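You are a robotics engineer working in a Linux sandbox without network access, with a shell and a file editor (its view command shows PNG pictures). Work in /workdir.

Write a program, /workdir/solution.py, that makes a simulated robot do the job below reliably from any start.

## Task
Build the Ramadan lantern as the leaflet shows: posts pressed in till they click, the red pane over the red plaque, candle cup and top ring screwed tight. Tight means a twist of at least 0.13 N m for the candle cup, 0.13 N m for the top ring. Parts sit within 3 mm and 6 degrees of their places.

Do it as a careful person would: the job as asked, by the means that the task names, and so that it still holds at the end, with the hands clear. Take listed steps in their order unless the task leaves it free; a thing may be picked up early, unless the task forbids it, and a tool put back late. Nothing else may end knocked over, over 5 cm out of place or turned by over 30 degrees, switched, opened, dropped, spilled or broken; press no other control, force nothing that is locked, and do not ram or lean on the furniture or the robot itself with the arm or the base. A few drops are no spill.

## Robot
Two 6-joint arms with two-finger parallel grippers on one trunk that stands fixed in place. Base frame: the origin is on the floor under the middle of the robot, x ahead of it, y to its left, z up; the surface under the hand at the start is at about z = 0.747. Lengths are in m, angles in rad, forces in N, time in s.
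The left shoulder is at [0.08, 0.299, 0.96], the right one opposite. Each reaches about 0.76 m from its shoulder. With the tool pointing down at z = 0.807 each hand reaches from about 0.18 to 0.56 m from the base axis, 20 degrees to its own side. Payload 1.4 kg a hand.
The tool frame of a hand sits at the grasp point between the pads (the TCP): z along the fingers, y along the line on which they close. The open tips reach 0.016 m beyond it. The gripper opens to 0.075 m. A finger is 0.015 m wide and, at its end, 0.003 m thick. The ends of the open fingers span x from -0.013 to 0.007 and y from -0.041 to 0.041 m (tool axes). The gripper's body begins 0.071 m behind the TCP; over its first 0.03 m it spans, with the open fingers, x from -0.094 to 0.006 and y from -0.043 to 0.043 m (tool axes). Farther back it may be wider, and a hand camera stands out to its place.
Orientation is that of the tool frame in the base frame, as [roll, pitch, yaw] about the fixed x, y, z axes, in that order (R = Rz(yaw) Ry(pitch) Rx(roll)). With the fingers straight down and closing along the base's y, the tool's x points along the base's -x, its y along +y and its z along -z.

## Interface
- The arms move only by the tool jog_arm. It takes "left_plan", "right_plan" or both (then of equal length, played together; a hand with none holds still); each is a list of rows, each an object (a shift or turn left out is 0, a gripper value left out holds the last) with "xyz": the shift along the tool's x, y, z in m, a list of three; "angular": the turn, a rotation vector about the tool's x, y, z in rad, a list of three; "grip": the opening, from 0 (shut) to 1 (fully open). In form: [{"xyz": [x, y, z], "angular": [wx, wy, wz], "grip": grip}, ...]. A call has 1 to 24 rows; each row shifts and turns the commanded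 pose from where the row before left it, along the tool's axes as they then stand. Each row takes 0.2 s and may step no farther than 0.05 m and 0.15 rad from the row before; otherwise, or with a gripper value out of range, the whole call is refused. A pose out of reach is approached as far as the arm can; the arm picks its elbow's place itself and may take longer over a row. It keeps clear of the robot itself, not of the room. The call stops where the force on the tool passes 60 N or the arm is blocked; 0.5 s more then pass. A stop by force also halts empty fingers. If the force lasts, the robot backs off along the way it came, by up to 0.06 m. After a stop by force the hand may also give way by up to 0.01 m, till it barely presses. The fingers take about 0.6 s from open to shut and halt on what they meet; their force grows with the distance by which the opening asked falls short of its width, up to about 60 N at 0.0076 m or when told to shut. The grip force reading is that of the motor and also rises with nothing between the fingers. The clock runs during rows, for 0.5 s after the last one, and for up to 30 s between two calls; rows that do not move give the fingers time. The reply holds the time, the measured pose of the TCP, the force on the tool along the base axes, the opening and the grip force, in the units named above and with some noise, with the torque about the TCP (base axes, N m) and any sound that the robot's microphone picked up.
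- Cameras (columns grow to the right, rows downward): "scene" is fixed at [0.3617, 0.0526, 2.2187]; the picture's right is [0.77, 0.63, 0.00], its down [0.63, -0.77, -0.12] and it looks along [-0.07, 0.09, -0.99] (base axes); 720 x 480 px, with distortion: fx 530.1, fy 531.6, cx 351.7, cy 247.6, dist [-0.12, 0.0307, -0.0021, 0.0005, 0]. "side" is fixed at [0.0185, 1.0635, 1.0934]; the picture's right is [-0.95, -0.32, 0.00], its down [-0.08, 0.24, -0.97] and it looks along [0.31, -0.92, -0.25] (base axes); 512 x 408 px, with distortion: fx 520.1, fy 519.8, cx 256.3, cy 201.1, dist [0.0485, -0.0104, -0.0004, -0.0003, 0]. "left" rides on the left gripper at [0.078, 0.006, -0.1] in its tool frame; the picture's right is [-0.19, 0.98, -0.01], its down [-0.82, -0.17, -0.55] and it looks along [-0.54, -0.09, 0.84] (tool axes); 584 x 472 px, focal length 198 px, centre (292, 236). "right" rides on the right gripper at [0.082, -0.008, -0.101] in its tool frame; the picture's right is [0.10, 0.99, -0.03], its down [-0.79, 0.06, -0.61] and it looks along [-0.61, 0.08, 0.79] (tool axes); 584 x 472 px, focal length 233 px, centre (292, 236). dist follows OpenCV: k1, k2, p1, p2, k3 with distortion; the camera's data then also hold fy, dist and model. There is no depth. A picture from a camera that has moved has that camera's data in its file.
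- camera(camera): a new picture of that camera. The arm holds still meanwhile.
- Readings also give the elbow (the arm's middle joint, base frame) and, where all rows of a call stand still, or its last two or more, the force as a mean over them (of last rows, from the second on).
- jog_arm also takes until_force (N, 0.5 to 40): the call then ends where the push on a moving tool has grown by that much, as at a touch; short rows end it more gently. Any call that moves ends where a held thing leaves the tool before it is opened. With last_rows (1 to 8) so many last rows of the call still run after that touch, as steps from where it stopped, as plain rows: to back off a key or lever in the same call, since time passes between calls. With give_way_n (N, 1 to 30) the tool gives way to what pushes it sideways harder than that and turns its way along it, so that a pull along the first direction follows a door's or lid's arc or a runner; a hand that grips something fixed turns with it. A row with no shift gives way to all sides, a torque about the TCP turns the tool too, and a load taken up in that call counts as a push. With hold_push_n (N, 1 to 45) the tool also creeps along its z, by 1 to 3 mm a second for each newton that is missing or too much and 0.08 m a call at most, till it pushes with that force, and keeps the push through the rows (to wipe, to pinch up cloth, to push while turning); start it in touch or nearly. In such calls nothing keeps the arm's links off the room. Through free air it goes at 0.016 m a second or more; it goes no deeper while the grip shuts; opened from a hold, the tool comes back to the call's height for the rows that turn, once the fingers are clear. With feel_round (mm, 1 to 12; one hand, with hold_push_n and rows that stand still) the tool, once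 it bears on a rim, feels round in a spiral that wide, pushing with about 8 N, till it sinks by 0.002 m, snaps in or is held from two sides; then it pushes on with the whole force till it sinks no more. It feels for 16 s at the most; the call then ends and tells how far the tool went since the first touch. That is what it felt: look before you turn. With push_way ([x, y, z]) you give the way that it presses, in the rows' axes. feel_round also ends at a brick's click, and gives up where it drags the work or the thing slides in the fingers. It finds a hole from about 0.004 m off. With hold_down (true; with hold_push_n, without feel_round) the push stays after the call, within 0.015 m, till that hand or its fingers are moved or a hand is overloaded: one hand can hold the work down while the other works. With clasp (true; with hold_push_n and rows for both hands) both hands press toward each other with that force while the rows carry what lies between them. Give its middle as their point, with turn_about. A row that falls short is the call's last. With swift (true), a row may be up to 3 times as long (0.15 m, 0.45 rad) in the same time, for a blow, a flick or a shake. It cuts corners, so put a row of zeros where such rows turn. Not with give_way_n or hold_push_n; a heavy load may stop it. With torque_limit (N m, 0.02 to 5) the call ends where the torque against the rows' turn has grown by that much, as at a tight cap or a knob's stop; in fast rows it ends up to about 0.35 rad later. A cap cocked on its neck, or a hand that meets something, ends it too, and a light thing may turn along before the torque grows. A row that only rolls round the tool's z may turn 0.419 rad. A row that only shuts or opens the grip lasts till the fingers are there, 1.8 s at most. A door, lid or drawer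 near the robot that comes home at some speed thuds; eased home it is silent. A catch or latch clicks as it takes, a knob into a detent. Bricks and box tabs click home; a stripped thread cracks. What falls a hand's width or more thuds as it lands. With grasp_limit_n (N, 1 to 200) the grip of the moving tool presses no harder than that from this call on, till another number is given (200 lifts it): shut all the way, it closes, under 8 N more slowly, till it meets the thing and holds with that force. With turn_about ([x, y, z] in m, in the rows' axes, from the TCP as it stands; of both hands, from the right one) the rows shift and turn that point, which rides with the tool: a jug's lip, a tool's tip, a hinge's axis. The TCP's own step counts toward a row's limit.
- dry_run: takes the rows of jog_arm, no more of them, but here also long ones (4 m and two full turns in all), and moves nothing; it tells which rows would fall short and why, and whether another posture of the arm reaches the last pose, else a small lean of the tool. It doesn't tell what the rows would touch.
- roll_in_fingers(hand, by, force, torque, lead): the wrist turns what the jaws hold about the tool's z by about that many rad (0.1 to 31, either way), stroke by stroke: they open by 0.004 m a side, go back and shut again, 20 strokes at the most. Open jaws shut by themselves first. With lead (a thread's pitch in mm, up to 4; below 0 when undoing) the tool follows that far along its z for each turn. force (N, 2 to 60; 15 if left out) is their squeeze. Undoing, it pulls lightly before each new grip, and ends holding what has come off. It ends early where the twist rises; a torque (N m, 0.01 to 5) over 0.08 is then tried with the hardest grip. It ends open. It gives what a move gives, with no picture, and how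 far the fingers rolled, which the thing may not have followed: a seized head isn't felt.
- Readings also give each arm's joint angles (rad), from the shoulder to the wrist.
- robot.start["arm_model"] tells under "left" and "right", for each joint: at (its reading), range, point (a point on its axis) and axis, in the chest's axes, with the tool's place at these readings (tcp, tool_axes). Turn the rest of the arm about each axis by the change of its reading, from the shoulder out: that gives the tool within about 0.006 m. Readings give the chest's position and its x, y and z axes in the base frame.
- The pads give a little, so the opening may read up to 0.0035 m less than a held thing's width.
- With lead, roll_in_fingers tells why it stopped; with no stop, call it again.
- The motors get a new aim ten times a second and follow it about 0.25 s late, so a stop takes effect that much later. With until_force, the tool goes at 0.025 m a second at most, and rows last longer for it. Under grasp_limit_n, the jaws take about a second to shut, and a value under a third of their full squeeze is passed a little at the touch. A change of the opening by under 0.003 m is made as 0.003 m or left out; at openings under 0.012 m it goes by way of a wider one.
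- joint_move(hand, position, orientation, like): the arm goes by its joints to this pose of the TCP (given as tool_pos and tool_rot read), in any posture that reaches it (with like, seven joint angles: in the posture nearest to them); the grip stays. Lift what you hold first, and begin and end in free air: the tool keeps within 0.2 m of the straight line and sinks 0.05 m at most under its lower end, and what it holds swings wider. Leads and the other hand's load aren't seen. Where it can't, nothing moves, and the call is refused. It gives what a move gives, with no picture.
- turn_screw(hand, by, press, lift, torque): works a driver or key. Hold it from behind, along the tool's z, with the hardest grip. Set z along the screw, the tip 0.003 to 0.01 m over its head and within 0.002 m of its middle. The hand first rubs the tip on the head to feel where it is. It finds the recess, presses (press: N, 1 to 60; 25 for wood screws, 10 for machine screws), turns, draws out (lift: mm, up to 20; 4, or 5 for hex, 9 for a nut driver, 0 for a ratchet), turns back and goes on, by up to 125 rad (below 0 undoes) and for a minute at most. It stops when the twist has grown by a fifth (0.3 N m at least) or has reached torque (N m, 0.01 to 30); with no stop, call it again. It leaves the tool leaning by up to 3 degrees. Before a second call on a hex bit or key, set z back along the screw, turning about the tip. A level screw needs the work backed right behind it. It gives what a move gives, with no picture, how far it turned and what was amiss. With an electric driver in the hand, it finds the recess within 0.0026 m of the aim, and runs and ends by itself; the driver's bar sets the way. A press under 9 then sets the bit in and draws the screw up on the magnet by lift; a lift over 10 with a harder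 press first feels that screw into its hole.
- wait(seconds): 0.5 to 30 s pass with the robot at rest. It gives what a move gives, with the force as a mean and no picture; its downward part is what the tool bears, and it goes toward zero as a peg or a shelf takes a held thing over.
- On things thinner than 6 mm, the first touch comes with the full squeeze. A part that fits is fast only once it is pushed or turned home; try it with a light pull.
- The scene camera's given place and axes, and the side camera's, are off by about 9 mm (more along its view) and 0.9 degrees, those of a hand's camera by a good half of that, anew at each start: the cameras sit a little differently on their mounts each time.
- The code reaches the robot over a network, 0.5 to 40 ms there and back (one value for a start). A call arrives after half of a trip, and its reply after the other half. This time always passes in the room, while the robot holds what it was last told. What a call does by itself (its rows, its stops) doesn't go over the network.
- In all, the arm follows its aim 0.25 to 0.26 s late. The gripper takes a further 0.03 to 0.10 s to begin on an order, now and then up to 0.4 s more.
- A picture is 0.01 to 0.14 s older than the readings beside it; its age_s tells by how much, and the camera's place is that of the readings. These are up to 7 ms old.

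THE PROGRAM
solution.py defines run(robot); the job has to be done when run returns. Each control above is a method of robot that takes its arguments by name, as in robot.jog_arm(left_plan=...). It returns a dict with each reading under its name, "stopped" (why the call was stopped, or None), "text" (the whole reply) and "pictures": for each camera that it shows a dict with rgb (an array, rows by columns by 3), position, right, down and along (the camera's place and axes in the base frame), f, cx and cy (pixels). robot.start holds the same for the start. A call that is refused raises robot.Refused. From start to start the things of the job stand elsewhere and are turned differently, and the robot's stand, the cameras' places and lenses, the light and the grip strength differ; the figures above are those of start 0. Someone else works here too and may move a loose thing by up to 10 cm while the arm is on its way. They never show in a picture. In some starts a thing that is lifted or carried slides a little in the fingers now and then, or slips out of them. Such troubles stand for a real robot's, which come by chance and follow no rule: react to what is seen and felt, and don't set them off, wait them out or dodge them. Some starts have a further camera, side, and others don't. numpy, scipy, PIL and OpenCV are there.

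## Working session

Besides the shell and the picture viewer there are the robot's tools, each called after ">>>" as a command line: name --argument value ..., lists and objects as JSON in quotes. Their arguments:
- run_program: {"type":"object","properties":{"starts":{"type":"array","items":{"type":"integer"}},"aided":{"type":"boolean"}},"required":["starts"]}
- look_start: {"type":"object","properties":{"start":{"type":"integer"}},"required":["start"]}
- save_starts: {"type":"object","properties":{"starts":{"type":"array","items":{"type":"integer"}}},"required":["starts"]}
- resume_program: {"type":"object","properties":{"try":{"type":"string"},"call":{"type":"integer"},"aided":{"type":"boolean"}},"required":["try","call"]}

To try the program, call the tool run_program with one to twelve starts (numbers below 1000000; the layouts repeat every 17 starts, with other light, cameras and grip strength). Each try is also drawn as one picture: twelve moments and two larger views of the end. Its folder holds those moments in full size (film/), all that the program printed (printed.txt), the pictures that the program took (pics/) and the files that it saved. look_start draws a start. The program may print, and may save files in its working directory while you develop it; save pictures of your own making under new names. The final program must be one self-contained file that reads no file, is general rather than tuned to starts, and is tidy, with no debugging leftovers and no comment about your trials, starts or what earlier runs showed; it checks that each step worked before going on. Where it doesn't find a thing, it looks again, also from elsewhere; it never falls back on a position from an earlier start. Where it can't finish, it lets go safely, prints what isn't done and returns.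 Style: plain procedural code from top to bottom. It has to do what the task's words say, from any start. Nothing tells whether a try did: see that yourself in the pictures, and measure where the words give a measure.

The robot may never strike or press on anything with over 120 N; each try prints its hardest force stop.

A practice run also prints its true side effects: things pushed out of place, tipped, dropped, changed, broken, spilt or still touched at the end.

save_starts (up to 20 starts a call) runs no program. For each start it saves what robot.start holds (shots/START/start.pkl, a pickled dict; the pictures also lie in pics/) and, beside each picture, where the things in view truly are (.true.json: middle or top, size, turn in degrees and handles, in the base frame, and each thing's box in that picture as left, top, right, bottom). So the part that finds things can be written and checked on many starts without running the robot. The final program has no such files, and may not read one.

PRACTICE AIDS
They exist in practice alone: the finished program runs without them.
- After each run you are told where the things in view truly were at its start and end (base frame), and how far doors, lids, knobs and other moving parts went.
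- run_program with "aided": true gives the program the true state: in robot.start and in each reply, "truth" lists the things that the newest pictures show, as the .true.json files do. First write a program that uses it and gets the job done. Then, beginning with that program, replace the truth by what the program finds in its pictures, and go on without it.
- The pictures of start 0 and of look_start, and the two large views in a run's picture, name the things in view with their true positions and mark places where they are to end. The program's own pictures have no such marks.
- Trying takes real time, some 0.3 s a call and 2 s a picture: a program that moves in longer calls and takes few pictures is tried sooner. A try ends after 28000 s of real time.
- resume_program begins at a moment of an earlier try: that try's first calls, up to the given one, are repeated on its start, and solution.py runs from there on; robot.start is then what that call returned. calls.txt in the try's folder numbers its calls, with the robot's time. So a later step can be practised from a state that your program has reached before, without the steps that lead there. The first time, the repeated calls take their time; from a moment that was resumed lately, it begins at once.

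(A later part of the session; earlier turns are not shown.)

View /workdir/view/a.png

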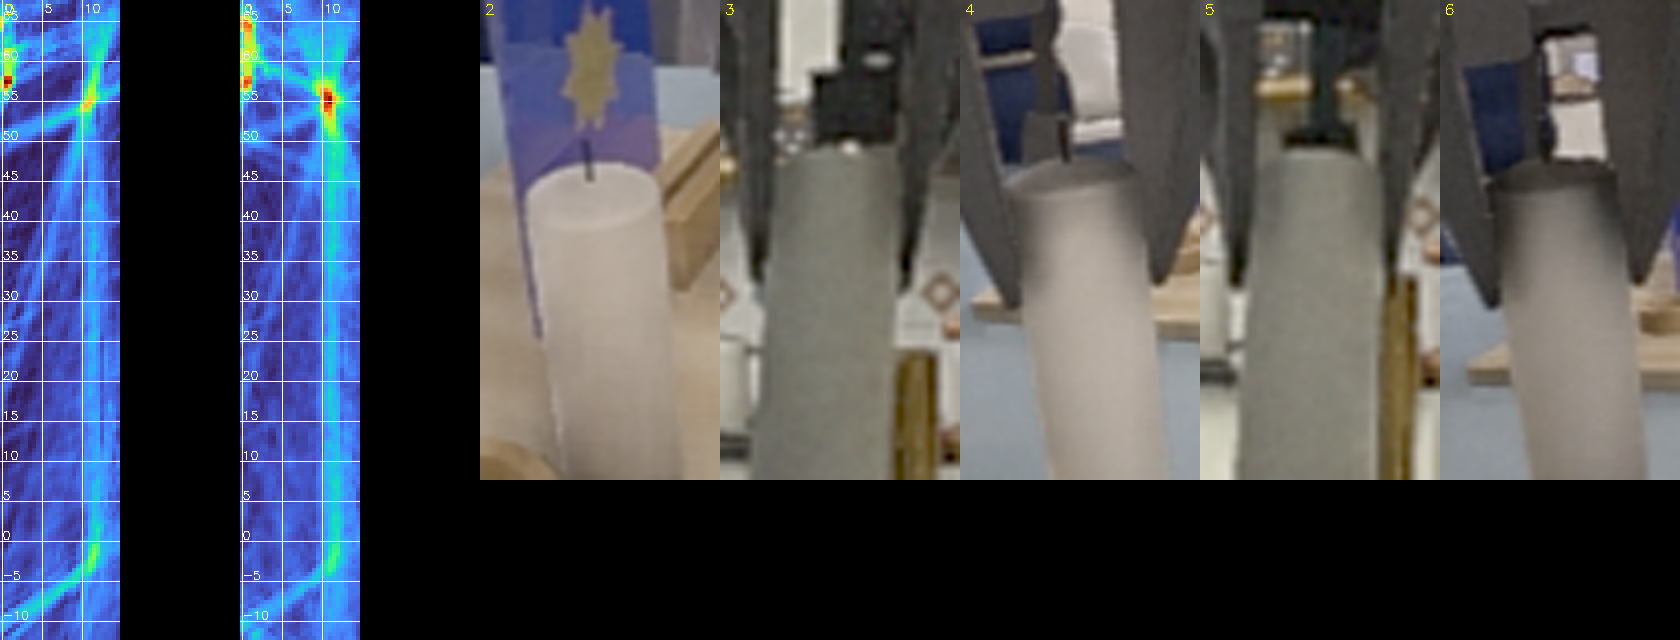

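```bash
cd /workdir && wc -l src/*.py dev/*.py tools/*.py && cat src/a_geometry.py src/b_shapes.py
```

```text
   182 src/a_geometry.py
   173 src/b_shapes.py
   121 src/c_calibration.py
   140 src/d_views.py
   348 src/e_finding.py
   240 src/f_planning.py
   173 src/g_motion.py
   134 src/h_steps.py
    27 dev/aid.py
   129 dev/base.py
    90 dev/cal.py
    52 dev/edge.py
    39 dev/harness.py
    17 dev/x1.py
    39 dev/x2.py
    53 dev/x3.py
    32 dev/x4.py
    15 dev/x5.py
    20 dev/x6.py
    26 dev/x7.py
    44 dev/y1.py
    13 dev/z1.py
    23 dev/z2.py
    12 dev/z3.py
    16 dev/z4.py
    28 dev/z5.py
    27 dev/z6.py
    70 tools/ba.py
    28 tools/cal2.py
    25 tools/cal3.py
    20 tools/det.py
    16 tools/dummy.py
    50 tools/env.py
    46 tools/kin.py
    17 tools/mk.py
    11 tools/mont.py
    30 tools/old.py
    30 tools/prof.py
    16 tools/rect.py
     9 tools/show.py
    10 tools/summ.py
     8 tools/t1.py
    11 tools/t2.py
    14 tools/t3.py
     9 tools/t4.py
     7 tools/truth.py
    11 tools/v.py
  2651 total
"""Builds the Ramadan lantern with two arms.

The arms first calibrate themselves from their own pictures. Every part is then found by its colour and shape,
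looked at again just before it is taken, and measured in the hand by both cameras before it is put in.
"""
from functools import cache
from itertools import permutations, product, zip_longest

import cv2
import numpy as np
from scipy.ndimage import maximum_filter1d
from scipy.spatial import ConvexHull
from scipy.spatial.transform import Rotation

# ---------------------------------------------------------------- geometry

MM = 0.001
UP = np.array([0.0, 0.0, 1.0])
QUARTER = np.pi / 2


def rx(a):
    c, s = np.cos(a), np.sin(a)
    return np.array([[1, 0, 0], [0, c, -s], [0, s, c]])


def ry(a):
    c, s = np.cos(a), np.sin(a)
    return np.array([[c, 0, s], [0, 1, 0], [-s, 0, c]])


def rz(a):
    c, s = np.cos(a), np.sin(a)
    return np.array([[c, -s, 0], [s, c, 0], [0, 0, 1]])


def pose(R=np.eye(3), p=(0, 0, 0)):
    T = np.eye(4)
    T[:3, :3], T[:3, 3] = R, p
    return T


def shift(x, y, z):
    return pose(p=(x, y, z))


def raised(T, height):
    return shift(0, 0, height) @ T


def inv(T):
    return pose(T[:3, :3].T, -T[:3, :3].T @ T[:3, 3])


def apply(T, points):
    return np.asarray(points) @ T[:3, :3].T + T[:3, 3]


def rotvec(R):
    return Rotation.from_matrix(R).as_rotvec()


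def rotmat(v):
    return cv2.Rodrigues(np.asarray(v, float))[0]


def nudge(x):
    """The pose given by a shift and a rotation vector."""
    return pose(rotmat(x[3:6]), x[:3])


def about(point, R):
    """The motion that turns everything by R about a point."""
    return pose(R, point - R @ point)


def norm(v):
    return np.linalg.norm(v, axis=-1)


def unit(v):
    return v / (norm(v)[..., None] + 1e-12)


def wrap(angle, period=2 * np.pi):
    return (angle + period / 2) % period - period / 2


def bearing(v):
    return np.arctan2(v[1], v[0])


def line(A, B, step=0.02, turn=0.1):
    """Poses on the straight way from A to B, without A."""
    v, d = rotvec(A[:3, :3].T @ B[:3, :3]), B[:3, 3] - A[:3, 3]
    n = int(max(1, np.ceil(norm(d) / step), np.ceil(norm(v) / turn)))
    return [pose(A[:3, :3] @ rotmat(v * k / n), A[:3, 3] + d * k / n) for k in range(1, n + 1)]


# ---------------------------------------------------------------- the arms' kinematics

HANDS = ('left', 'right')
OTHER = {'left': 'right', 'right': 'left'}
FOOT = {'left': np.array([0.06, 0.3, 0.96]), 'right': np.array([0.06, -0.3, 0.96])}
WRIST = np.array([-0.044, 0.0, -0.1663])
TOOL_AXES = ry(QUARTER).round()
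UPPER_ARM, FOREARM, FOREARM_BEND = 0.264, np.hypot(0.245, 0.06), np.arctan2(0.06, 0.245)
Q_LOW = np.array([-2.58, -1.536, 0.035, -1.536, -1.536, -2.059])
Q_HIGH = np.array([2.58, 2.059, 3.054, 1.536, 1.536, 2.059])
LINK_MASS = np.array([0, 1.2, 0.9, 0.45, 0.35, 0.65])

ARM = {}      # per hand: calibration, commanded pose, what it holds
WORLD = {}    # the robot, its last reply, the table, the parts' scale
THINGS = {}   # per name: kind, colour and pose of everything found so far


def skeleton(q):
    """Places and axes of the six joints, seen from the arm's foot, and the tool's axes."""
    R = rz(q[0])
    shoulder, hinge = R[:, 0] * 0.02, R[:, 1]
    R = R @ ry(q[1])
    elbow = shoulder + R[:, 2] * UPPER_ARM
    R = R @ ry(q[2] - QUARTER)
    knuckle = elbow + R @ [0.245, 0, 0.06]
    R = R @ ry(q[3])
    wrist = knuckle + R[:, 0] * 0.074
    tool = R @ rz(q[4]) @ rx(q[5]) @ TOOL_AXES
    places = np.array([shoulder, shoulder, elbow, knuckle, wrist, wrist])
    return places, np.array([UP, hinge, hinge, hinge, R[:, 2], tool[:, 2]]), tool


def forward(hand, q):
    places, _, R = skeleton(q)
    return pose(R, FOOT[hand] + places[5] - R @ WRIST)


def inverse(hand, T):
    """Joint angles for a tool pose, whatever their limits; None beyond the arm's length."""
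    w = apply(T, WRIST) - FOOT[hand]
    M = rz(-bearing(w)) @ T[:3, :3] @ TOOL_AXES.T
    pitch = np.arctan2(-M[2, 0], M[0, 0])
    out, up = np.hypot(w[0], w[1]) - 0.02 - 0.074 * np.cos(pitch), w[2] + 0.074 * np.sin(pitch)
    c = (out ** 2 + up ** 2 - UPPER_ARM ** 2 - FOREARM ** 2) / (2 * UPPER_ARM * FOREARM)
    if abs(c) > 1:
        return None
    lean = np.arctan2(out, up) - np.arctan2(FOREARM * np.sqrt(1 - c * c), UPPER_ARM + FOREARM * c)
    elbow = np.arccos(c) + FOREARM_BEND
    return np.array([bearing(w), lean, elbow, pitch - lean - elbow + QUARTER,
                     np.arcsin(np.clip(M[1, 0], -1, 1)), np.arctan2(-M[1, 2], M[1, 1])])


def own_weight(q):
    """The torque that the arm's weight puts on each joint."""
    places, axes, _ = skeleton(q)
    middles = np.vstack([(places[:4] + places[1:5]) / 2, places[5] + 0.02 * axes[5], places[5] + 0.08 * axes[5]])
    beyond = np.triu(np.ones((6, 6))) * LINK_MASS
    levers = beyond @ middles - beyond.sum(1)[:, None] * places
    return 9.81 * (levers[:, 0] * axes[:, 1] - levers[:, 1] * axes[:, 0])


def true_pose(hand, q, arm):
    """Where the tool really is when the motors read q."""
    return arm['base'] @ forward(hand, q + arm['offset'] + arm['flex'] * own_weight(q))


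def joints_for(hand, T, margin=0.03):
    """The motor angles that really bring the tool to T; None where it is out of reach."""
    arm = ARM[hand]
    q = inverse(hand, inv(arm['base']) @ T)
    if q is None:
        return None
    q = q - arm['offset']
    q = q - arm['flex'] * own_weight(q - arm['flex'] * own_weight(q))
    within = np.all(q > Q_LOW + margin) and np.all(q < Q_HIGH - margin) and q[2] > FOREARM_BEND + 0.2 + margin
    return q if within else None


def pointing(heading, tilt=0.0, roll=0.0):
    """Tool axes: fingers down, leaning by tilt toward the heading, then rolled."""
    return rz(heading) @ ry(QUARTER - tilt) @ rx(roll) @ TOOL_AXES


# ---------------------------------------------------------------- shapes
# Parts are given in mm, upright, from the middle of their foot. A solid is the convex hull of some corners.

FACES = 14
PLINTH_TOP, SOCKET, STUD = 20.0, 42.0, 10.0
PEG, POST_TOP, POST_HALF = 12.0, 121.0, 8.0
PANE_HALF, PANE_TOP = 37.25, 108.0
CUP_FLOOR, CUP_TOP, CANDLE_TOP = 18.0, 32.0, 55.0
SKIRT, DOME_TOP, ROOF_TOP = 8.0, 78.0, 88.0
LOOP_MIDDLE, LOOP, WIRE = 29.3, 14.6, 3.1
BOARD = 12.0
PAGE_HALF, PAGE_HEIGHT, PAGE_LEAN = 210.0, 300.0, np.radians(30)

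# Round pieces as (bottom, top, bottom radius, top radius); square ones likewise with half their width.
ROUND = {'plinth': [(PLINTH_TOP, PLINTH_TOP + STUD, 3, 3)],
         'cup': [(0, 14, 9, 9), (14, CUP_TOP, 16, 16)],
         'candle': [(0, CANDLE_TOP, 11, 11)],
         'roof': [(46, 50, 15, 15), (50, 55.5, 15, 21), (55.5, 68, 21, 21), (68, DOME_TOP, 21, 11),
                  (DOME_TOP, ROOF_TOP, 3, 3)],
         'ring': [(0, 12, 11, 11), (12, 16, 11, 5)]}
SQUARE = {'plinth': [(0, 2, 66, 66), (2, 8, 66, 60), (8, PLINTH_TOP, 60, 60)],
          'post': [(0, PEG, 4.5, 4.5), (PEG, POST_TOP, POST_HALF, POST_HALF)],
          'roof': [(0, SKIRT, 54, 54), (SKIRT, SKIRT + 2, 60, 60), (SKIRT + 2, 46, 60, 17)]}
SYMMETRY = {'plinth': 4, 'cup': 0, 'candle': 0, 'post': 4, 'pane': 2, 'roof': 4, 'ring': 2}
SHAPES = {}


def rectangle(x0, x1, y0, y1, z):
    return np.array([(x0, y0, z), (x1, y0, z), (x1, y1, z), (x0, y1, z)], float)


def square(half, z):
    return rectangle(-half, half, -half, half, z)


def block(x0, x1, y0, y1, z0, z1):
    return np.vstack([rectangle(x0, x1, y0, y1, z0), rectangle(x0, x1, y0, y1, z1)])


def circle(radius, z, count=12):
    a = np.arange(count) * 2 * np.pi / count
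    return np.c_[radius * np.cos(a), radius * np.sin(a), np.full(count, z)]


def faces_of(corners):
    planes = np.unique(ConvexHull(corners).equations.round(6) + 0.0, axis=0)
    return planes[np.arange(FACES) % len(planes)]


def skin_of(solids, spacing):
    """Points all over some solids."""
    points = [np.vstack(solids)]
    for corners in solids:
        a, b = np.triu_indices(len(corners), 1)
        between = np.linspace(corners[a], corners[b], int(np.ptp(corners, axis=0).max() / spacing) + 3).reshape(-1, 3)
        points.append(between[distance(between, faces_of(corners)[None]) > -0.5 * MM])
    points = np.vstack(points)
    return points[np.unique((points / spacing).round(), axis=0, return_index=True)[1]]


def edge(a, b, spacing):
    """Marks along a straight edge: each is a point and the edge's direction."""
    a, b = np.asarray(a, float), np.asarray(b, float)
    count = max(2, round(norm(b - a) / spacing))
    return np.c_[np.linspace(a, b, count + 2)[1:-1], np.tile(unit(b - a), (count, 1))]


def rim(corners, spacing):
    return np.vstack([edge(a, b, spacing) for a, b in zip(corners, np.roll(corners, -1, 0))])


def ribs(lower, upper, spacing):
    return np.vstack([edge(a, b, spacing) for a, b in zip(lower, upper)])


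def hoop(radius, z, count=20):
    points = circle(radius, z, count)
    return np.c_[points, unit(np.cross(UP, points))]


def make_shapes(scale):
    """Fills SHAPES with each kind's solids, skin and fixed edges, in metres."""
    solids = {kind: [np.vstack([circle(a, z0), circle(b, z1)]) for z0, z1, a, b in ROUND.get(kind, [])]
              + [np.vstack([square(a, z0), square(b, z1)]) for z0, z1, a, b in SQUARE.get(kind, [])]
              for kind in SYMMETRY}
    pane = block(-PANE_HALF, PANE_HALF, -1.5, 1.5, 0, PANE_TOP)
    page = rectangle(-PAGE_HALF, PAGE_HALF, 0, PAGE_HEIGHT, 0) @ rx(QUARTER - PAGE_LEAN).T
    solids['pane'] = [pane]
    solids['leaflet'] = [np.vstack([page, page[:2] + [0, 195, 0]])]
    solids['ring'] += [block(LOOP - WIRE, LOOP + WIRE - 1, 1 - WIRE, WIRE - 1, -6, 6) @ ry(k * np.pi / 4).T
                       + LOOP_MIDDLE * UP for k in range(8)]
    edges = {'plinth': [rim(square(60, PLINTH_TOP), 7), rim(square(60, 8), 20), rim(square(66, 2), 14)]
             + [rim(square(4.9, PLINTH_TOP) + corner, 3) for corner in square(SOCKET, 0)],
             'cup': [hoop(16, CUP_TOP, 28), hoop(12.5, CUP_TOP), hoop(16, 14), hoop(9, 0)],
             'candle': [hoop(11, CANDLE_TOP), hoop(11, 0)],
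             'post': [ribs(rectangle(-x, x, -y, y, PEG), rectangle(-x, x, -y, y, POST_TOP - 6), spacing)
                      for x, y, spacing in ((POST_HALF, POST_HALF, 6), (POST_HALF, 2, 14), (2, POST_HALF, 14))]
             + [rim(square(POST_HALF, PEG), 4), rim(square(4, POST_TOP), 4), rim(square(3.5, 0), 3),
                ribs(square(4.5, 1), square(4.5, PEG), 3)] + [rim(square(7, POST_TOP), 2)[k::7] for k in (0, 6)],
             'pane': [ribs(pane[:4], pane[4:], 6), rim(pane[:4], 7), rim(pane[4:], 5)],
             'roof': [rim(square(60, SKIRT), 8), rim(square(60, SKIRT + 2), 8), rim(square(54, 0), 10),
                      ribs(square(60, SKIRT + 2), square(17, 46), 6), hoop(21, 68), hoop(11, DOME_TOP, 12)],
             'ring': [hoop(11, 0), hoop(11, 12)],
             'leaflet': [rim(page, 15)]}
    for kind in solids:
        size = MM if kind == 'leaflet' else scale * MM
        scaled = [corners * size for corners in solids[kind]]
        SHAPES[kind] = {'faces': np.array([faces_of(corners) for corners in scaled]),
                        'skin': skin_of(scaled, 0.05 if kind == 'leaflet' else 0.012),
                        'edges': np.vstack(edges[kind]) * np.repeat([size, 1], 3)}
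    WORLD['mm'] = scale * MM


def outline(kind, eye):
    """A part's edges and the flanks of its round pieces, as seen from a point in the part's own frame."""
    mm, marks = WORLD['mm'], [np.zeros((0, 6))]
    eye = eye / mm
    for z0, z1, a, b in ROUND.get(kind, []):
        facing = (a + (b - a) * (eye[2] - z0) / (z1 - z0)) / (norm(eye[:2]) + 1e-9)
        if abs(facing) < 1:
            for side in (-1, 1):
                out = rz(bearing(eye) + side * np.arccos(facing))[:, 0]
                marks.append(edge(a * out + z0 * UP, b * out + z1 * UP, 3))
    if kind == 'ring':
        core = hoop(LOOP, 0, 24).reshape(-1, 2, 3) @ rx(QUARTER).T
        points, along = core[:, 0] + LOOP_MIDDLE * UP, core[:, 1]
        marks += [np.c_[points + side * unit(np.cross(along, eye - points)), along] for side in (-WIRE, WIRE)]
    return np.vstack([SHAPES[kind]['edges'], np.vstack(marks) * np.repeat([mm, 1], 3)])


def gripper(hand, width):
    """The shape of a hand in its tool frame: two solids for each finger, then rail, motor and camera."""
    key = (hand, round(width / (2 * MM)))
    if key not in SHAPES:
        solids, half = [], key[1]
        for side in (-1, 1):
            cuts = [rectangle(back, 6.5, side * half, side * (half + thick), z)
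                    for z, back, thick in ((15.5, -4, 2.5), (-25, -46, 13), (-59, -92, 28))]
            solids += [np.vstack(cuts[:2]), np.vstack(cuts[1:])]
        camera = apply(ARM[hand]['bracket'], block(-14, 14, -14, 14, -32, -2) * MM) / MM
        solids += [block(-94, 7, -48, 48, -86, -59), block(-92, -60, -17, 17, -115, -86),
                   np.vstack([circle(30, -86), circle(30, -200)]) + [-44, 0, 0], camera,
                   np.vstack([camera[:4], block(-20, -15, -5, 5, -122, -112)[::2]])]
        solids = [corners * MM for corners in solids]
        SHAPES[key] = {'solids': solids, 'faces': np.array([faces_of(corners) for corners in solids]),
                       'fingers': skin_of(solids[0:3:2], 0.007), 'body': skin_of(solids[1:2] + solids[3:], 0.016)}
    return SHAPES[key]


def placed(faces, T):
    return faces @ inv(T)


def distance(points, faces):
    """About how far each point lies outside the nearest of some solids."""
    heights = faces[..., :3].reshape(-1, 3) @ np.transpose(points) + faces[..., 3].reshape(-1, 1)
    return heights.reshape(len(faces), FACES, len(points)).max(1).min(0, initial=1.0)


def hidden(points, eye, faces, graze=0.4 * MM):
    """Which points lie behind one of some solids."""
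    at_eye = (faces[..., :3] @ eye + faces[..., 3] + graze)[..., None]
    at_point = faces[..., :3] @ points.T + faces[..., 3:] + graze
    crossing = at_eye / (at_eye - at_point + 1e-12)
    enters = np.where(at_eye > 0, np.where(at_point > 0, 2, crossing), 0).max(1)
    leaves = np.where((at_eye <= 0) & (at_point > 0), crossing, 1).min(1)
    return (enters < leaves).any(0)


def solids_of(things):
    return np.vstack([np.zeros((0, FACES, 4))] + [placed(SHAPES[t['kind']]['faces'], t['T']) for t in things])
```

```bash
cd /workdir && cat src/d_views.py src/e_finding.py
```

```text
# ---------------------------------------------------------------- views

def project(view, points):
    Y = (np.asarray(points) - view['T'][:3, 3]) @ view['T'][:3, :3]
    return Y[..., :2] / np.maximum(Y[..., 2:], 1e-4) * view['f'] + CENTRE


def rays(view, pixels):
    return unit(np.c_[(pixels - CENTRE) / view['f'], np.ones(len(pixels))] @ view['T'][:3, :3].T)


def sample(picture, pixels, way=cv2.INTER_CUBIC):
    return cv2.remap(picture, np.clip(pixels, -9, 999).astype(np.float32), None, way)


def place_views(views):
    for view in views:
        arm = ARM[view['hand']]
        view['T'] = true_pose(view['hand'], view['q'], arm) @ arm['mount']
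        view['hands'] = arm_solids(OTHER[view['hand']], *view['other'])


def beside_gripper(view, margin):
    """A mask of the pixels that the camera's own hand leaves free."""
    mask = np.ones(SIZE[::-1], np.uint8)
    lens = {'T': ARM[view['hand']]['mount'], 'f': view['f']}
    for corners in gripper(view['hand'], view['width'])['solids'][:7]:
        hull = cv2.convexHull(project(lens, np.maximum(corners, [-1, -1, -0.13])).round().astype(np.int32))
        cv2.fillConvexPoly(mask, hull, 0)
        cv2.polylines(mask, [hull], True, 0, 2 * margin)
    return mask


def in_frame(pixels, margin):
    return np.all((pixels > margin) & (pixels < SIZE - 1 - margin), axis=-1)


def in_the_way(view, others):
    """The solids that may hide something in a view: both hands and the other things."""
    hand = placed(gripper(view['hand'], view['width'])['faces'], view['T'] @ inv(ARM[view['hand']]['mount']))
    return np.vstack([np.vstack([hand[:7], view['hands']]) - [0, 0, 0, 1.5 * MM], solids_of(others)])


def share_seen(view, points, others):
    seen = in_frame(project(view, points), 6)
    return (seen & ~hidden(points, view['T'][:3, 3], in_the_way(view, others))).mean() if seen.any() else 0.0


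def skin(thing):
    return apply(thing['T'], SHAPES[thing['kind']]['skin'])


def middle(thing):
    own = SHAPES[thing['kind']]['skin']
    return apply(thing['T'], (own.min(0) + own.max(0)) / 2)


def all_but(*things):
    return [thing for thing in THINGS.values() if not any(thing is other for other in things)]


def best_views(thing, views, count):
    points, others = skin(thing)[::4], all_but(thing)
    worth = np.array([share_seen(view, points, others) / norm(view['T'][:3, 3] - middle(thing)) for view in views])
    return [views[i] for i in np.argsort(-worth)[:count] if worth[i] > 0.25 * worth.max()]


# ---------------------------------------------------------------- fitting shapes to edges

def edges_near(view, things, reach, blockers):
    """Looks across each visible mark for an edge: the marks' places, their offsets in pixels, the edges'
    strength, and how the offsets change with the marks' places and with a shift of the picture."""
    eye, marks = view['T'][:3, 3], []
    for thing in things:
        own = outline(thing['kind'], apply(inv(thing['T']), eye))
        marks.append(np.c_[apply(thing['T'], own[:, :3]), own[:, 3:] @ thing['T'][:3, :3].T])
    marks = np.vstack(marks)
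    marks = marks[in_frame(project(view, marks[:, :3]), reach + 3) & ~hidden(marks[:, :3], eye, solids_of(things))]
    marks = marks[~hidden(marks[:, :3], eye, blockers)]
    if len(marks) < 4:
        return None
    points, pixels = marks[:, :3], project(view, marks[:, :3])
    along = unit(project(view, points + 1e-4 * marks[:, 3:]) - pixels)
    across, steps = along[:, ::-1] * [-1, 1], np.arange(-reach - 1, reach + 1.01, 0.5)
    light = np.array([sample(view['rgb'], (pixels + k * along)[:, None] + steps[:, None] * across[:, None]) + 4.0
                      for k in (-1, 0, 1)]) ** 2.2
    rows = 7.3 * light / light.mean((0, 2), keepdims=True) ** 0.773
    profile = rows.mean(0)
    slope = norm(profile[:, 2:] - profile[:, :-2])
    clean = slope[:, 1:-1] - norm(rows[2] - rows[0])[:, 2:-2] / 2
    peak = (slope[:, 1:-1] >= slope[:, :-2]) & (slope[:, 1:-1] > slope[:, 2:])
    i, k = np.arange(len(points)), (peak * np.clip(clean, 0, 25) * np.exp(-0.7 * (steps[2:-2] / reach) ** 2)).argmax(1)
    a, b, c = slope[i, k], slope[i, k + 1], slope[i, k + 2]
    offset = steps[k + 2] + 0.25 * np.clip((a - c) / np.minimum(a - 2 * b + c, -1e-6), -1, 1)
    by_place = np.c_[across * view['f'], -(across * (pixels - CENTRE)).sum(1)] @ view['T'][:3, :3].T
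    by_place /= ((points - eye) @ view['T'][:3, 2])[:, None]
    return points, offset, peak[i, k] * np.clip((clean[i, k] - 2.5) / 8, 0, 1), by_place, across


def fit(things, views, spread, reaches=(3, 2, 1.5), frame=None, growth=1e-6):
    """Moves some things together till their edges meet those in the views. The spread tells how far they may
    shift (mm) and turn (degrees) along the frame's axes. Returns the share of their edges that was met, and
    how much larger than their shapes they seem."""
    frame = pose(p=middle(things[0])) if frame is None else frame
    spread = np.r_[np.multiply(spread, np.repeat([MM, np.pi / 180], 3)), growth, np.full(2 * len(views), 0.2)]
    blockers = [in_the_way(view, all_but(*things)) for view in views]
    moved, size = np.zeros(len(spread)), len(spread)
    for reach in reaches:
        J, offsets, weights = [np.zeros((0, size))], [], []
        for n, view in enumerate(views):
            seen = edges_near(view, things, reach, blockers[n])
            if seen:
                points, offset, strength, by_place, across = seen
                arm, by_place = apply(inv(frame), points), by_place @ frame[:3, :3]
                J.append(np.zeros((len(points), size)))
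                J[-1][:, :7] = np.c_[by_place, np.cross(arm, by_place), (arm * by_place).sum(1)]
                J[-1][:, 7 + 2 * n:9 + 2 * n] = across
                offsets.extend(offset)
                weights.extend(strength)
        J, offsets, weights, step = np.vstack(J), np.array(offsets), np.array(weights), np.zeros(size)
        for scale in reach * np.array([1, 0.6, 0.4, 0.3, 0.3]):
            trust = weights / (1 + ((offsets - J @ step) / (1.5 * scale)) ** 2) ** 2 / 0.6 ** 2
            step = np.linalg.solve((J.T * trust) @ J + np.diag(spread ** -2.0),
                                   J.T @ (trust * offsets) - moved / spread ** 2)
        moved[:6] += step[:6]
        for thing in things:
            thing['T'] = frame @ nudge(step) @ inv(frame) @ thing['T']
        frame = frame @ shift(*step[:3])
    return (weights * (np.abs(offsets - J @ step) < 0.7)).sum() / (len(weights) + 10), step[6]


def fit_from(starts, thing, views, spread, reaches, frame=None):
    """Fits a thing from several poses and keeps the best."""
    tried = []
    for thing['T'] in starts:
        tried.append((fit([thing], views, spread, reaches, frame)[0], thing['T']))
    score, thing['T'] = max(tried, key=lambda pair: pair[0])
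    return score


# ---------------------------------------------------------------- finding things by colour and shape

CELL = 0.003
PANE_COLOURS = ('red', 'green', 'blue', 'yellow')
POSTS = ('post 1', 'post 2', 'post 3', 'post 4')
RING_RESTS = [rx(1.81), rx(1.45) @ rz(0.6), rx(1.45) @ rz(-0.6)]


def learn_greys(views):
    """Each camera's colour cast, from its own grey fingers."""
    for hand in HANDS:
        own = [view for view in views if view['hand'] == hand]
        fingers = cv2.erode(1 - beside_gripper(own[0], 1), np.ones((25, 25), np.uint8)) > 0
        grey = np.median([np.median(view['rgb'][fingers], axis=0) / np.median(view['rgb'][fingers]) for view in own], 0)
        ARM[hand]['grey'] = (grey / grey.mean()).astype(np.float32)


def likeness(view, colour, rgb):
    """How much some pixels of a view look like a colour, from 0 to 1."""
    r, g, b = np.log(rgb / ARM[view['hand']]['grey'] + 6).transpose(2, 0, 1)
    if colour == 'red':
        value = np.minimum(r - g - 0.45, 2.5 * (r - g) - (r - b)) / 0.5
    elif colour == 'green':
        value = (g - np.maximum(r, b + 0.1)) / 0.3
    elif colour == 'blue':
        value = (b - g - 0.3) / 0.4
    elif colour == 'white':
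        value = np.exp(np.minimum(r, b)) / 200
    elif colour == 'warm':
        value = (r - b) / 0.25
    else:
        value = np.minimum(r - b - 0.45, 4 * (0.66 * (r - b) - r + g)) / 0.9
    return np.clip(value, 0, 1)


def seen_on(plane, size, cell, view, picture):
    """A picture as it falls on a plane; rows run along the plane's x, columns along its y."""
    P = (inv(view['T']) @ plane)[:3]
    H = np.array([[view['f'], 0, CENTRE[0]], [0, view['f'], CENTRE[1]], [0, 0, 1]]) @ (P[:, [1, 0, 3]] * [cell, cell, 1])
    flat = cv2.warpPerspective(picture, H, (size[1], size[0]), flags=cv2.INTER_LINEAR | cv2.WARP_INVERSE_MAP)
    flat[H[2, 0] * np.arange(size[1]) + H[2, 1] * np.arange(size[0])[:, None] + H[2, 2] < 0.02] = 0
    return flat


def trust_in(view, level):
    """How much each pixel counts: the hand not at all; on a level plane the near ones most, the leaflet not."""
    weight = beside_gripper(view, 4).astype(np.float32)
    if level:
        eye, way = view['T'][:3, 3], rays(view, np.indices((59, 73))[::-1].reshape(2, -1).T * 8 + 3.5)
        nearness = np.exp(-0.7 * (norm(way[:, :2]) / np.maximum(-way[:, 2], 0.01)) ** 2)
        nearness[hidden(eye + 2 * way, eye, np.vstack([solids_of([THINGS['leaflet']]), view['hands']]))] = 0
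        weight *= cv2.resize(nearness.reshape(59, 73).astype(np.float32), SIZE)
    return weight


def below(view, plane, size, cell):
    """The first and last cells of the part of a grid that lies near a view."""
    return np.clip((apply(inv(plane), view['T'][:3, 3])[:2] + [[-0.5], [0.5]]) / cell, 0, size).astype(int)


def mosaic(views, picture_of, planes, size, cell=CELL):
    """The mean of the views' pictures on some planes."""
    total = np.zeros((len(planes), *size, np.atleast_3d(picture_of(views[0])).shape[2] + 1), np.float32)
    for view in views:
        low, high = below(view, planes[0], size, cell)
        if np.all(high > low):
            weight = trust_in(view, planes[0][2, 2] > 0.9)
            weighted = np.dstack([np.atleast_3d(picture_of(view)) * weight[..., None], weight]).astype(np.float32)
            for plane, part in zip(planes, total[:, low[0]:high[0], low[1]:high[1]]):
                part += seen_on(plane @ shift(*low * cell, 0), high - low, cell, view, weighted)
    return total[..., :-1] / (total[..., -1:] + 0.02)


def bench():
    """The strip of the table in front of the leaflet, as a patch: its corner's pose and its size in cells."""
    corner = THINGS['leaflet']['T'] @ shift(-0.6, -0.42, 0)
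    return raised(corner, WORLD['table'] - corner[2, 3]), np.array([400, 170])


def patch_around(point, reach):
    return shift(point[0] - reach, point[1] - reach, WORLD['table']), np.full(2, int(2 * reach / CELL))


def colour_volume(views, colour, patch, heights):
    planes = [raised(patch[0], height) for height in heights]
    return mosaic(views, lambda view: np.sqrt(likeness(view, colour, view['rgb'])), planes, patch[1])[..., 0]


def level_edges(views, patch, height):
    """The level edges at a height, as complex numbers: twice the angle of the edge's normal, and as their
    length how well the views agree on it."""
    plane, size = patch[0] @ shift(-CELL / 4, -CELL / 4, height), patch[1]
    total, count = np.zeros(2 * size, np.complex64), np.full(2 * size, 0.3, np.float32)
    for view in views:
        low, high = below(view, plane, 2 * size, CELL / 2)
        if np.all(high > low + 2):
            flat, weight = (seen_on(plane @ shift(*low * CELL / 2, 0), high - low, CELL / 2, view, picture)
                            for picture in (np.sqrt(view['rgb'] + np.float32(4)), np.sqrt(trust_in(view, True))))
            twice = sum(np.moveaxis((cv2.Sobel(flat, -1, 0, 1) + 1j * cv2.Sobel(flat, -1, 1, 0)) ** 2, 2, 0))
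            weight = cv2.erode(weight, np.ones((5, 5), np.uint8))
            total[low[0]:high[0], low[1]:high[1]] += weight * twice / (np.abs(twice) + 4)
            count[low[0]:high[0], low[1]:high[1]] += weight
    return (total / count).reshape(size[0], 2, size[1], 2).mean((1, 3))


def resting(kind, R):
    """The pose of a part that is turned by R and rests on a level top, with its middle over the origin."""
    thing = {'kind': kind, 'T': pose(R)}
    return pose(R, [*-middle(thing)[:2], -skin(thing)[:, 2].min()])


def best_cells(values, count):
    return np.column_stack(np.unravel_index(np.argsort(-values.ravel())[:count], values.shape))


def look_up(grid, cells, offsets):
    strides = np.array(grid.strides) // grid.itemsize
    return grid.ravel().take((cells @ strides[-2:])[:, None] + offsets.round().astype(int) @ strides, mode='clip')


def best_places(kind, patch, cells, poses, scores):
    """The poses that score best, each at a place of its own that no known thing takes up."""
    taken, left, places = solids_of(THINGS.values()), np.max(scores, axis=0), []
    while left.max() > 0 and len(places) < 4:
        i = left.argmax()
        thing = {'kind': kind, 'T': patch[0] @ shift(*cells[i] * CELL, 0) @ poses[np.argmax([row[i] for row in scores])]}
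        left[norm(cells - cells[i]) * CELL < 0.018] = 0
        if distance(middle(thing)[None], taken)[0] > 0.008 and (distance(skin(thing), taken) < 0).mean() < 0.04:
            places.append(thing['T'])
    return places


def places_by_body(kind, rests, patch, volume):
    """Where a part would be full of its colour and the space round it not."""
    poses, scores, cells, root = [], [], None, np.sqrt(volume)
    for R in rests:
        rest = {'kind': kind, 'T': resting(kind, R)}
        cloud = np.random.default_rng(0).uniform(skin(rest).min(0) - 0.02, skin(rest).max(0) + 0.02, (30000, 3))
        cloud = cloud[cloud[:, 2] > 0.12 * skin(rest)[:, 2].max()]
        gap = distance(cloud, solids_of([rest]))
        inside, around = cloud[(gap < 0) & (gap > -0.008)][:90], cloud[(gap > 0.006) & (gap < 0.016)][:130]
        if cells is None:
            layer = volume[int((inside[:, 2].mean() + 0.009) / (2 * CELL))]
            width = 2 * int(np.ptp(inside[:, :2], axis=0).min() / CELL / 2) + 1
            cells = best_cells(cv2.blur(layer, (width, width)) - cv2.blur(layer, (2 * width + 5, 2 * width + 5)), 4000)
        turns = np.arange(24) * np.pi / 12 if R[2, 2] < 0.9 else np.arange(9 if SYMMETRY[kind] else 1) * np.pi / 18
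        for T in [pose(rz(turn), height * UP) for turn in turns for height in (0, BOARD * WORLD['mm'])]:
            fill, halo = (look_up(root, cells, apply(T, p)[:, [2, 0, 1]] / CELL / [2, 1, 1]) for p in (inside, around))
            scores.append(fill.mean(1) - np.square(np.square(halo)).mean(1) ** 0.25)
            poses.append(T @ rest['T'])
    return best_places(kind, patch, cells, poses, scores)


def places_by_rim(kind, patch, edges_at, tint_at):
    """Where level edges and the colour at them look like a standing pane's or candle's top, or the ring's loop."""
    mm = WORLD['mm']
    if kind == 'ring':
        marks, heights = np.vstack([hoop(LOOP + k * WIRE, 0) for k in (-1, 0, 1)]), np.array([7, 13, 19]) * mm
        hanging = pose(rx(QUARTER)) @ shift(0, 0, -LOOP_MIDDLE * mm)
    else:
        marks = edge([-PANE_HALF, 0, 0], [PANE_HALF, 0, 0], 3) if kind == 'pane' else hoop(11, 0)
        heights = np.add([0, BOARD], PANE_TOP if kind == 'pane' else CANDLE_TOP) * mm
        hanging = shift(0, 0, -heights[0])
    width, inward, power = {'pane': (3, 0.7, 1), 'candle': (9, 0.7, 3), 'ring': (13, 1, 1)}[kind]
    layers, poses, scores = [(height, edges_at(height), tint_at(height - 3 * mm)) for height in heights], [], []
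    cells = best_cells(sum(cv2.blur(np.abs(edges) * tint ** 2, (width, width)) for _, edges, tint in layers), 5000)
    for height, edges, tint in layers:
        for turn in np.arange(48 if kind == 'pane' else 1) * np.pi / 48:
            offsets, along = (marks[:, :3] @ rz(turn).T)[:, :2] * mm / CELL, marks[:, 3:] @ rz(turn).T
            met = (-look_up(edges, cells, offsets) * (along[:, 0] - 1j * along[:, 1]) ** 2).real.mean(1)
            scores.append(met * look_up(tint, cells, inward * offsets).mean(1) ** power)
            poses.append(pose(rz(turn), height * UP) @ hanging)
    return best_places(kind, patch, cells, poses, scores)


def colour_of(name):
    return {'candle': 'white'}.get(name, name if name in PANE_COLOURS else 'brass')


def kind_of(name):
    return 'pane' if name in PANE_COLOURS else name.split()[0]


def contrast(thing, views):
    """How much more of its colour a thing shows than what is seen just beside it."""
    own, sums = solids_of([thing]), np.zeros((2, 2))
    for view in views:
        eye, pixels = view['T'][:3, 3], project(view, skin(thing))
        low, high = np.clip([pixels.min(0) - 6, pixels.max(0) + 6], 0, SIZE - 1)
        pixels = np.random.default_rng(0).uniform(low, high, (400, 2))
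        near, far = (eye + rays(view, pixels) * (norm(middle(thing) - eye) + more) for more in (0, 0.15))
        free = ~hidden(near, eye, in_the_way(view, all_but(thing)))
        looks = likeness(view, colour_of(thing['name']), sample(view['rgb'], pixels[None], cv2.INTER_LINEAR))[0]
        beside = hidden(far, eye, own, -6 * MM) & ~hidden(far, eye, own, -1.5 * MM)
        sums += [(looks[free & part].sum(), (free & part).sum()) for part in (hidden(far, eye, own), beside)]
    return np.subtract(*sums[:, 0] / (sums[:, 1] + 5))


def likely_poses(thing):
    """A rough pose and those that it is easily mistaken for."""
    T, kind = thing['T'], thing['kind']
    if kind == 'ring':
        loop = apply(T, LOOP_MIDDLE * WORLD['mm'] * UP)
        return [about(pivot, rz(k * np.pi / 5)) @ T for pivot in (loop, middle(thing)) for k in range(10)]
    if kind in ('post', 'pane') and T[2, 2] > 0.9:
        levels = [raised(T, WORLD['table'] + height - T[2, 3]) for height in (0, BOARD * MM)]
        moves = [pose(rz(k * np.pi / 8)) for k in range(4)] if kind == 'post' else [shift(x * MM, 0, 0) for x in (-7, 0, 7)]
        return [level @ move for level in levels for move in moves]
    return [T]


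def settle(thing, views):
    """Fits a thing that is known only roughly; returns how well its edges and its colour bear the result out."""
    views, kind = best_views(thing, views, 8), thing['kind']
    lean = {'roof': 5, 'ring': 20}.get(kind, 0.3)
    reaches = (8, 6, 4, 3, 2) if kind in ('plinth', 'roof') else (4, 3, 2)
    fit_from(likely_poses(thing), thing, views[:5], (6, 6, 3, lean, lean, 15), reaches)
    return fit([thing], views, (4, 4, 3, lean, lean, 10))[0] + min(contrast(thing, views), 0.3)


def search(name, views, places):
    """Tries a part at some places in turn, and notes the one where it fits best."""
    best = (0.58, None)
    for tries, T in enumerate(places):
        thing = {'name': name, 'kind': kind_of(name), 'T': T}
        score = settle(thing, views)
        note('   try', name, middle(thing) * 1000, score, contrast(thing, best_views(thing, views, 8)), level=2)  # DEV
        best = max(best, (score, thing), key=lambda pair: pair[0])
        if best[0] > 0.8 - 0.03 * tries:
            break
    if best[1]:
        THINGS[name] = {**best[1], 'score': best[0]}


def find_parts(names, views, patch):
    """Looks for some parts on a patch of the table; returns the names of those that it misses."""
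    volume = cache(lambda colour: colour_volume(views, colour, patch, np.arange(27) * 2 * CELL) ** 3)
    edges_at = cache(lambda height: level_edges(views, patch, height))
    for name in names:
        THINGS.pop(name, None)
        kind, colour, by_rim, by_body = kind_of(name), colour_of(name), [], []
        if kind in ('pane', 'candle', 'ring'):
            by_rim = places_by_rim(kind, patch, edges_at, lambda height: colour_volume(views, colour, patch, [height])[0])
        if colour == 'brass':
            by_body = places_by_body(kind, RING_RESTS if kind == 'ring' else [np.eye(3)], patch, volume(colour))
        search(name, views, [T for pair in zip_longest(by_body, by_rim) for T in pair if T is not None])
    return [name for name in names if name not in THINGS]


def find_leaflet(views, points):
    """Finds the leaning plane that holds most features, and the page from how they spread in it."""
    points, best = points[(points[:, 2] > WORLD['table'] - 0.04) & (norm(points[:, :2]) < 1.1)], (0, None, None)
    for turn in np.radians(np.arange(-170, -10, 0.5)):
        R = rz(turn) @ rx(QUARTER - PAGE_LEAN)
        depth = points @ R[:, 2]
        close = np.exp(-((depth - depth[:, None]) / 0.004) ** 2)
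        if close.sum(1).max() > best[0]:
            best = (close.sum(1).max(), R, points[close[close.sum(1).argmax()] > 0.3])
    _, R, printed = best
    printed = printed[np.all(np.abs((printed - np.median(printed, 0)) @ R) < [0.3, 0.22, 1], axis=1)]
    normal = np.linalg.svd(printed - printed.mean(0))[2][2]
    R = rotmat(np.cross(R[:, 2], normal) * np.sign(R[:, 2] @ normal)) @ R
    low, high = np.percentile(printed @ R, [2, 98], axis=0)
    page = pose(R, R @ ((low + high) / 2 - [0, PAGE_HEIGHT * MM / 2, 0]))
    leaflet = THINGS['leaflet'] = {'name': 'leaflet', 'kind': 'leaflet', 'T': page @ pose(rx(PAGE_LEAN - QUARTER))}
    views = best_views(leaflet, views, 10)
    starts = [page @ pose(rx(PAGE_LEAN - QUARTER), (x, y, 0)) for x in (-0.015, 0, 0.015) for y in (-0.015, 0, 0.015)]
    fit_from(starts, leaflet, views[:6], (10, 10, 1, 0.2, 0.2, 2), (8, 5, 3), page)
    return fit([leaflet], views, (4, 4, 2, 0.5, 0.5, 1), frame=page)[0] > 0.4


def read_leaflet(views):
    """The panes' colours in the order back, left, right, front, from the leaflet's fifth and sixth picture."""
    leaflet = THINGS['leaflet']
    page, views = leaflet['T'] @ pose(rx(QUARTER - PAGE_LEAN)), best_views(leaflet, views, 6)
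    patches = [page @ shift(x * MM, y * MM, 0) for x, y in ((165, 208), (141, 204), (-154, 66), (-90, 225))]
    colours = np.median(mosaic(views, lambda view: view['rgb'], patches, np.array([12, 18]), MM), axis=(1, 2))
    r, g, b = np.log((colours[:3] + 6) / (colours[3] + 6)).T
    looks = {'green': g - (r + b) / 2, 'blue': b - g, 'yellow': r - (g + b) / 2}
    note('leaflet', looks, level=2)  # DEV
    return (*max(permutations(looks), key=lambda order: sum(looks[c][i] for i, c in enumerate(order))), 'red')


def level_on(thing, views):
    """Turns the frame so that a thing stands level in it, and takes the table's height from its foot."""
    motion = about(thing['T'][:3, 3], rotmat(np.cross(thing['T'][:3, 2], UP)))
    for holder, key in [(arm, 'base') for arm in ARM.values()] + [(other, 'T') for other in THINGS.values()]:
        holder[key] = motion @ holder[key]
    place_views(views)
    WORLD['table'] = thing['T'][2, 3]


def find_plinth(views):
    """Finds the plinth, trying several sizes, and takes the size of all parts from it."""
    tried = []
    for scale in (0.94, 0.98, 1.02):
        make_shapes(scale)
        if not find_parts(['plinth'], views, bench()):
            plinth = THINGS['plinth']
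            for _ in range(3):
                score, growth = fit([plinth], best_views(plinth, views, 16), (4, 4, 4, 0.3, 0.3, 3), growth=0.03)
                make_shapes(WORLD['mm'] / MM * (1 + growth))
            tried.append((score, WORLD['mm'] / MM, plinth))
    if tried:
        note('plinth', [(round(a, 2), round(b, 3)) for a, b, _ in tried], level=2)  # DEV
        _, scale, THINGS['plinth'] = max(tried, key=lambda row: row[0])
        THINGS['plinth']['score'] = _  # DEV
        make_shapes(scale)
    return bool(tried)


def find_blocks(views, height, size, slack, count):
    """Finds the level rectangles of about a size that stand on the bench, such as the boards; returns their solids."""
    corner, cells = bench()[0] @ shift(-0.18, -0.03, 0), bench()[1] + [120, 40]
    edges, found, blocks = level_edges(views, (corner, cells), height), [], []
    half, leeway = (np.array(size) / 2 / CELL).round().astype(int), int(slack / CELL)
    for turn in np.radians(np.arange(-30, 30.1, 0.75)):
        T = about(np.r_[cells / 2, 0], rz(turn))
        along = cv2.warpAffine((edges * np.exp(-2j * turn)).real, T[[1, 0]][:, [1, 0, 3]], cells[::-1],
                               flags=cv2.INTER_LINEAR | cv2.WARP_INVERSE_MAP)
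        lines = [cv2.blur(along, (2 * half[1] - 9, 1)), cv2.blur(-along, (1, 2 * half[0] - 9))]
        near = [np.sqrt(np.maximum(maximum_filter1d(lines[k], 2 * leeway + 1, k), 0)) for k in (0, 1)]
        score = sum(np.roll(near[k], side * half[k], k) for k in (0, 1) for side in (-1, 1)) / 4
        for cell in best_cells(score * (score == maximum_filter1d(score.max(1), 150)[:, None]), count):
            steps = [cell[k] + side * half[k] + np.arange(-leeway, leeway + 1) for k in (0, 1) for side in (-1, 1)]
            cuts = [lines[0][:, cell[1]]] * 2 + [lines[1][cell[0]]] * 2
            sides = [step[cut.take(step, mode='clip').argmax()] for step, cut in zip(steps, cuts)]
            found.append((score[tuple(cell)], apply(corner, apply(T, block(*sides, -9, height / CELL)) * CELL)))
    for score, corners in sorted(found, key=lambda pair: -pair[0]):
        if score > 0.48 and len(blocks) < count and all(norm(corners.mean(0) - b.mean(0)) > 0.3 for b in blocks):
            note('block', score, corners.mean(0), level=2)  # DEV
            blocks.append(corners)
    return blocks


def turn_to_plaque(views):
    """Turns the plinth's frame so that the red plaque lies on its -y side; tells whether one side is clearly red."""
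    plinth, mm, reds = THINGS['plinth'], WORLD['mm'], []
    for k in range(4):
        spots = apply(plinth['T'] @ pose(rz(k * QUARTER)), np.linspace([-18, -66, 14], [18, -66, 14], 9) * mm)
        seen = [likeness(view, 'red', sample(view['rgb'], project(view, spots)[None])).mean() for view in views
                if share_seen(view, spots, THINGS.values()) > 0.8]
        reds.append(sum(seen) / (len(seen) + 1))
    plinth['T'] = plinth['T'] @ pose(rz(np.argmax(reds) * QUARTER))
    note('plaque', np.array(reds))  # DEV
    return max(reds) > 0.1 + 1.5 * sorted(reds)[2]
```

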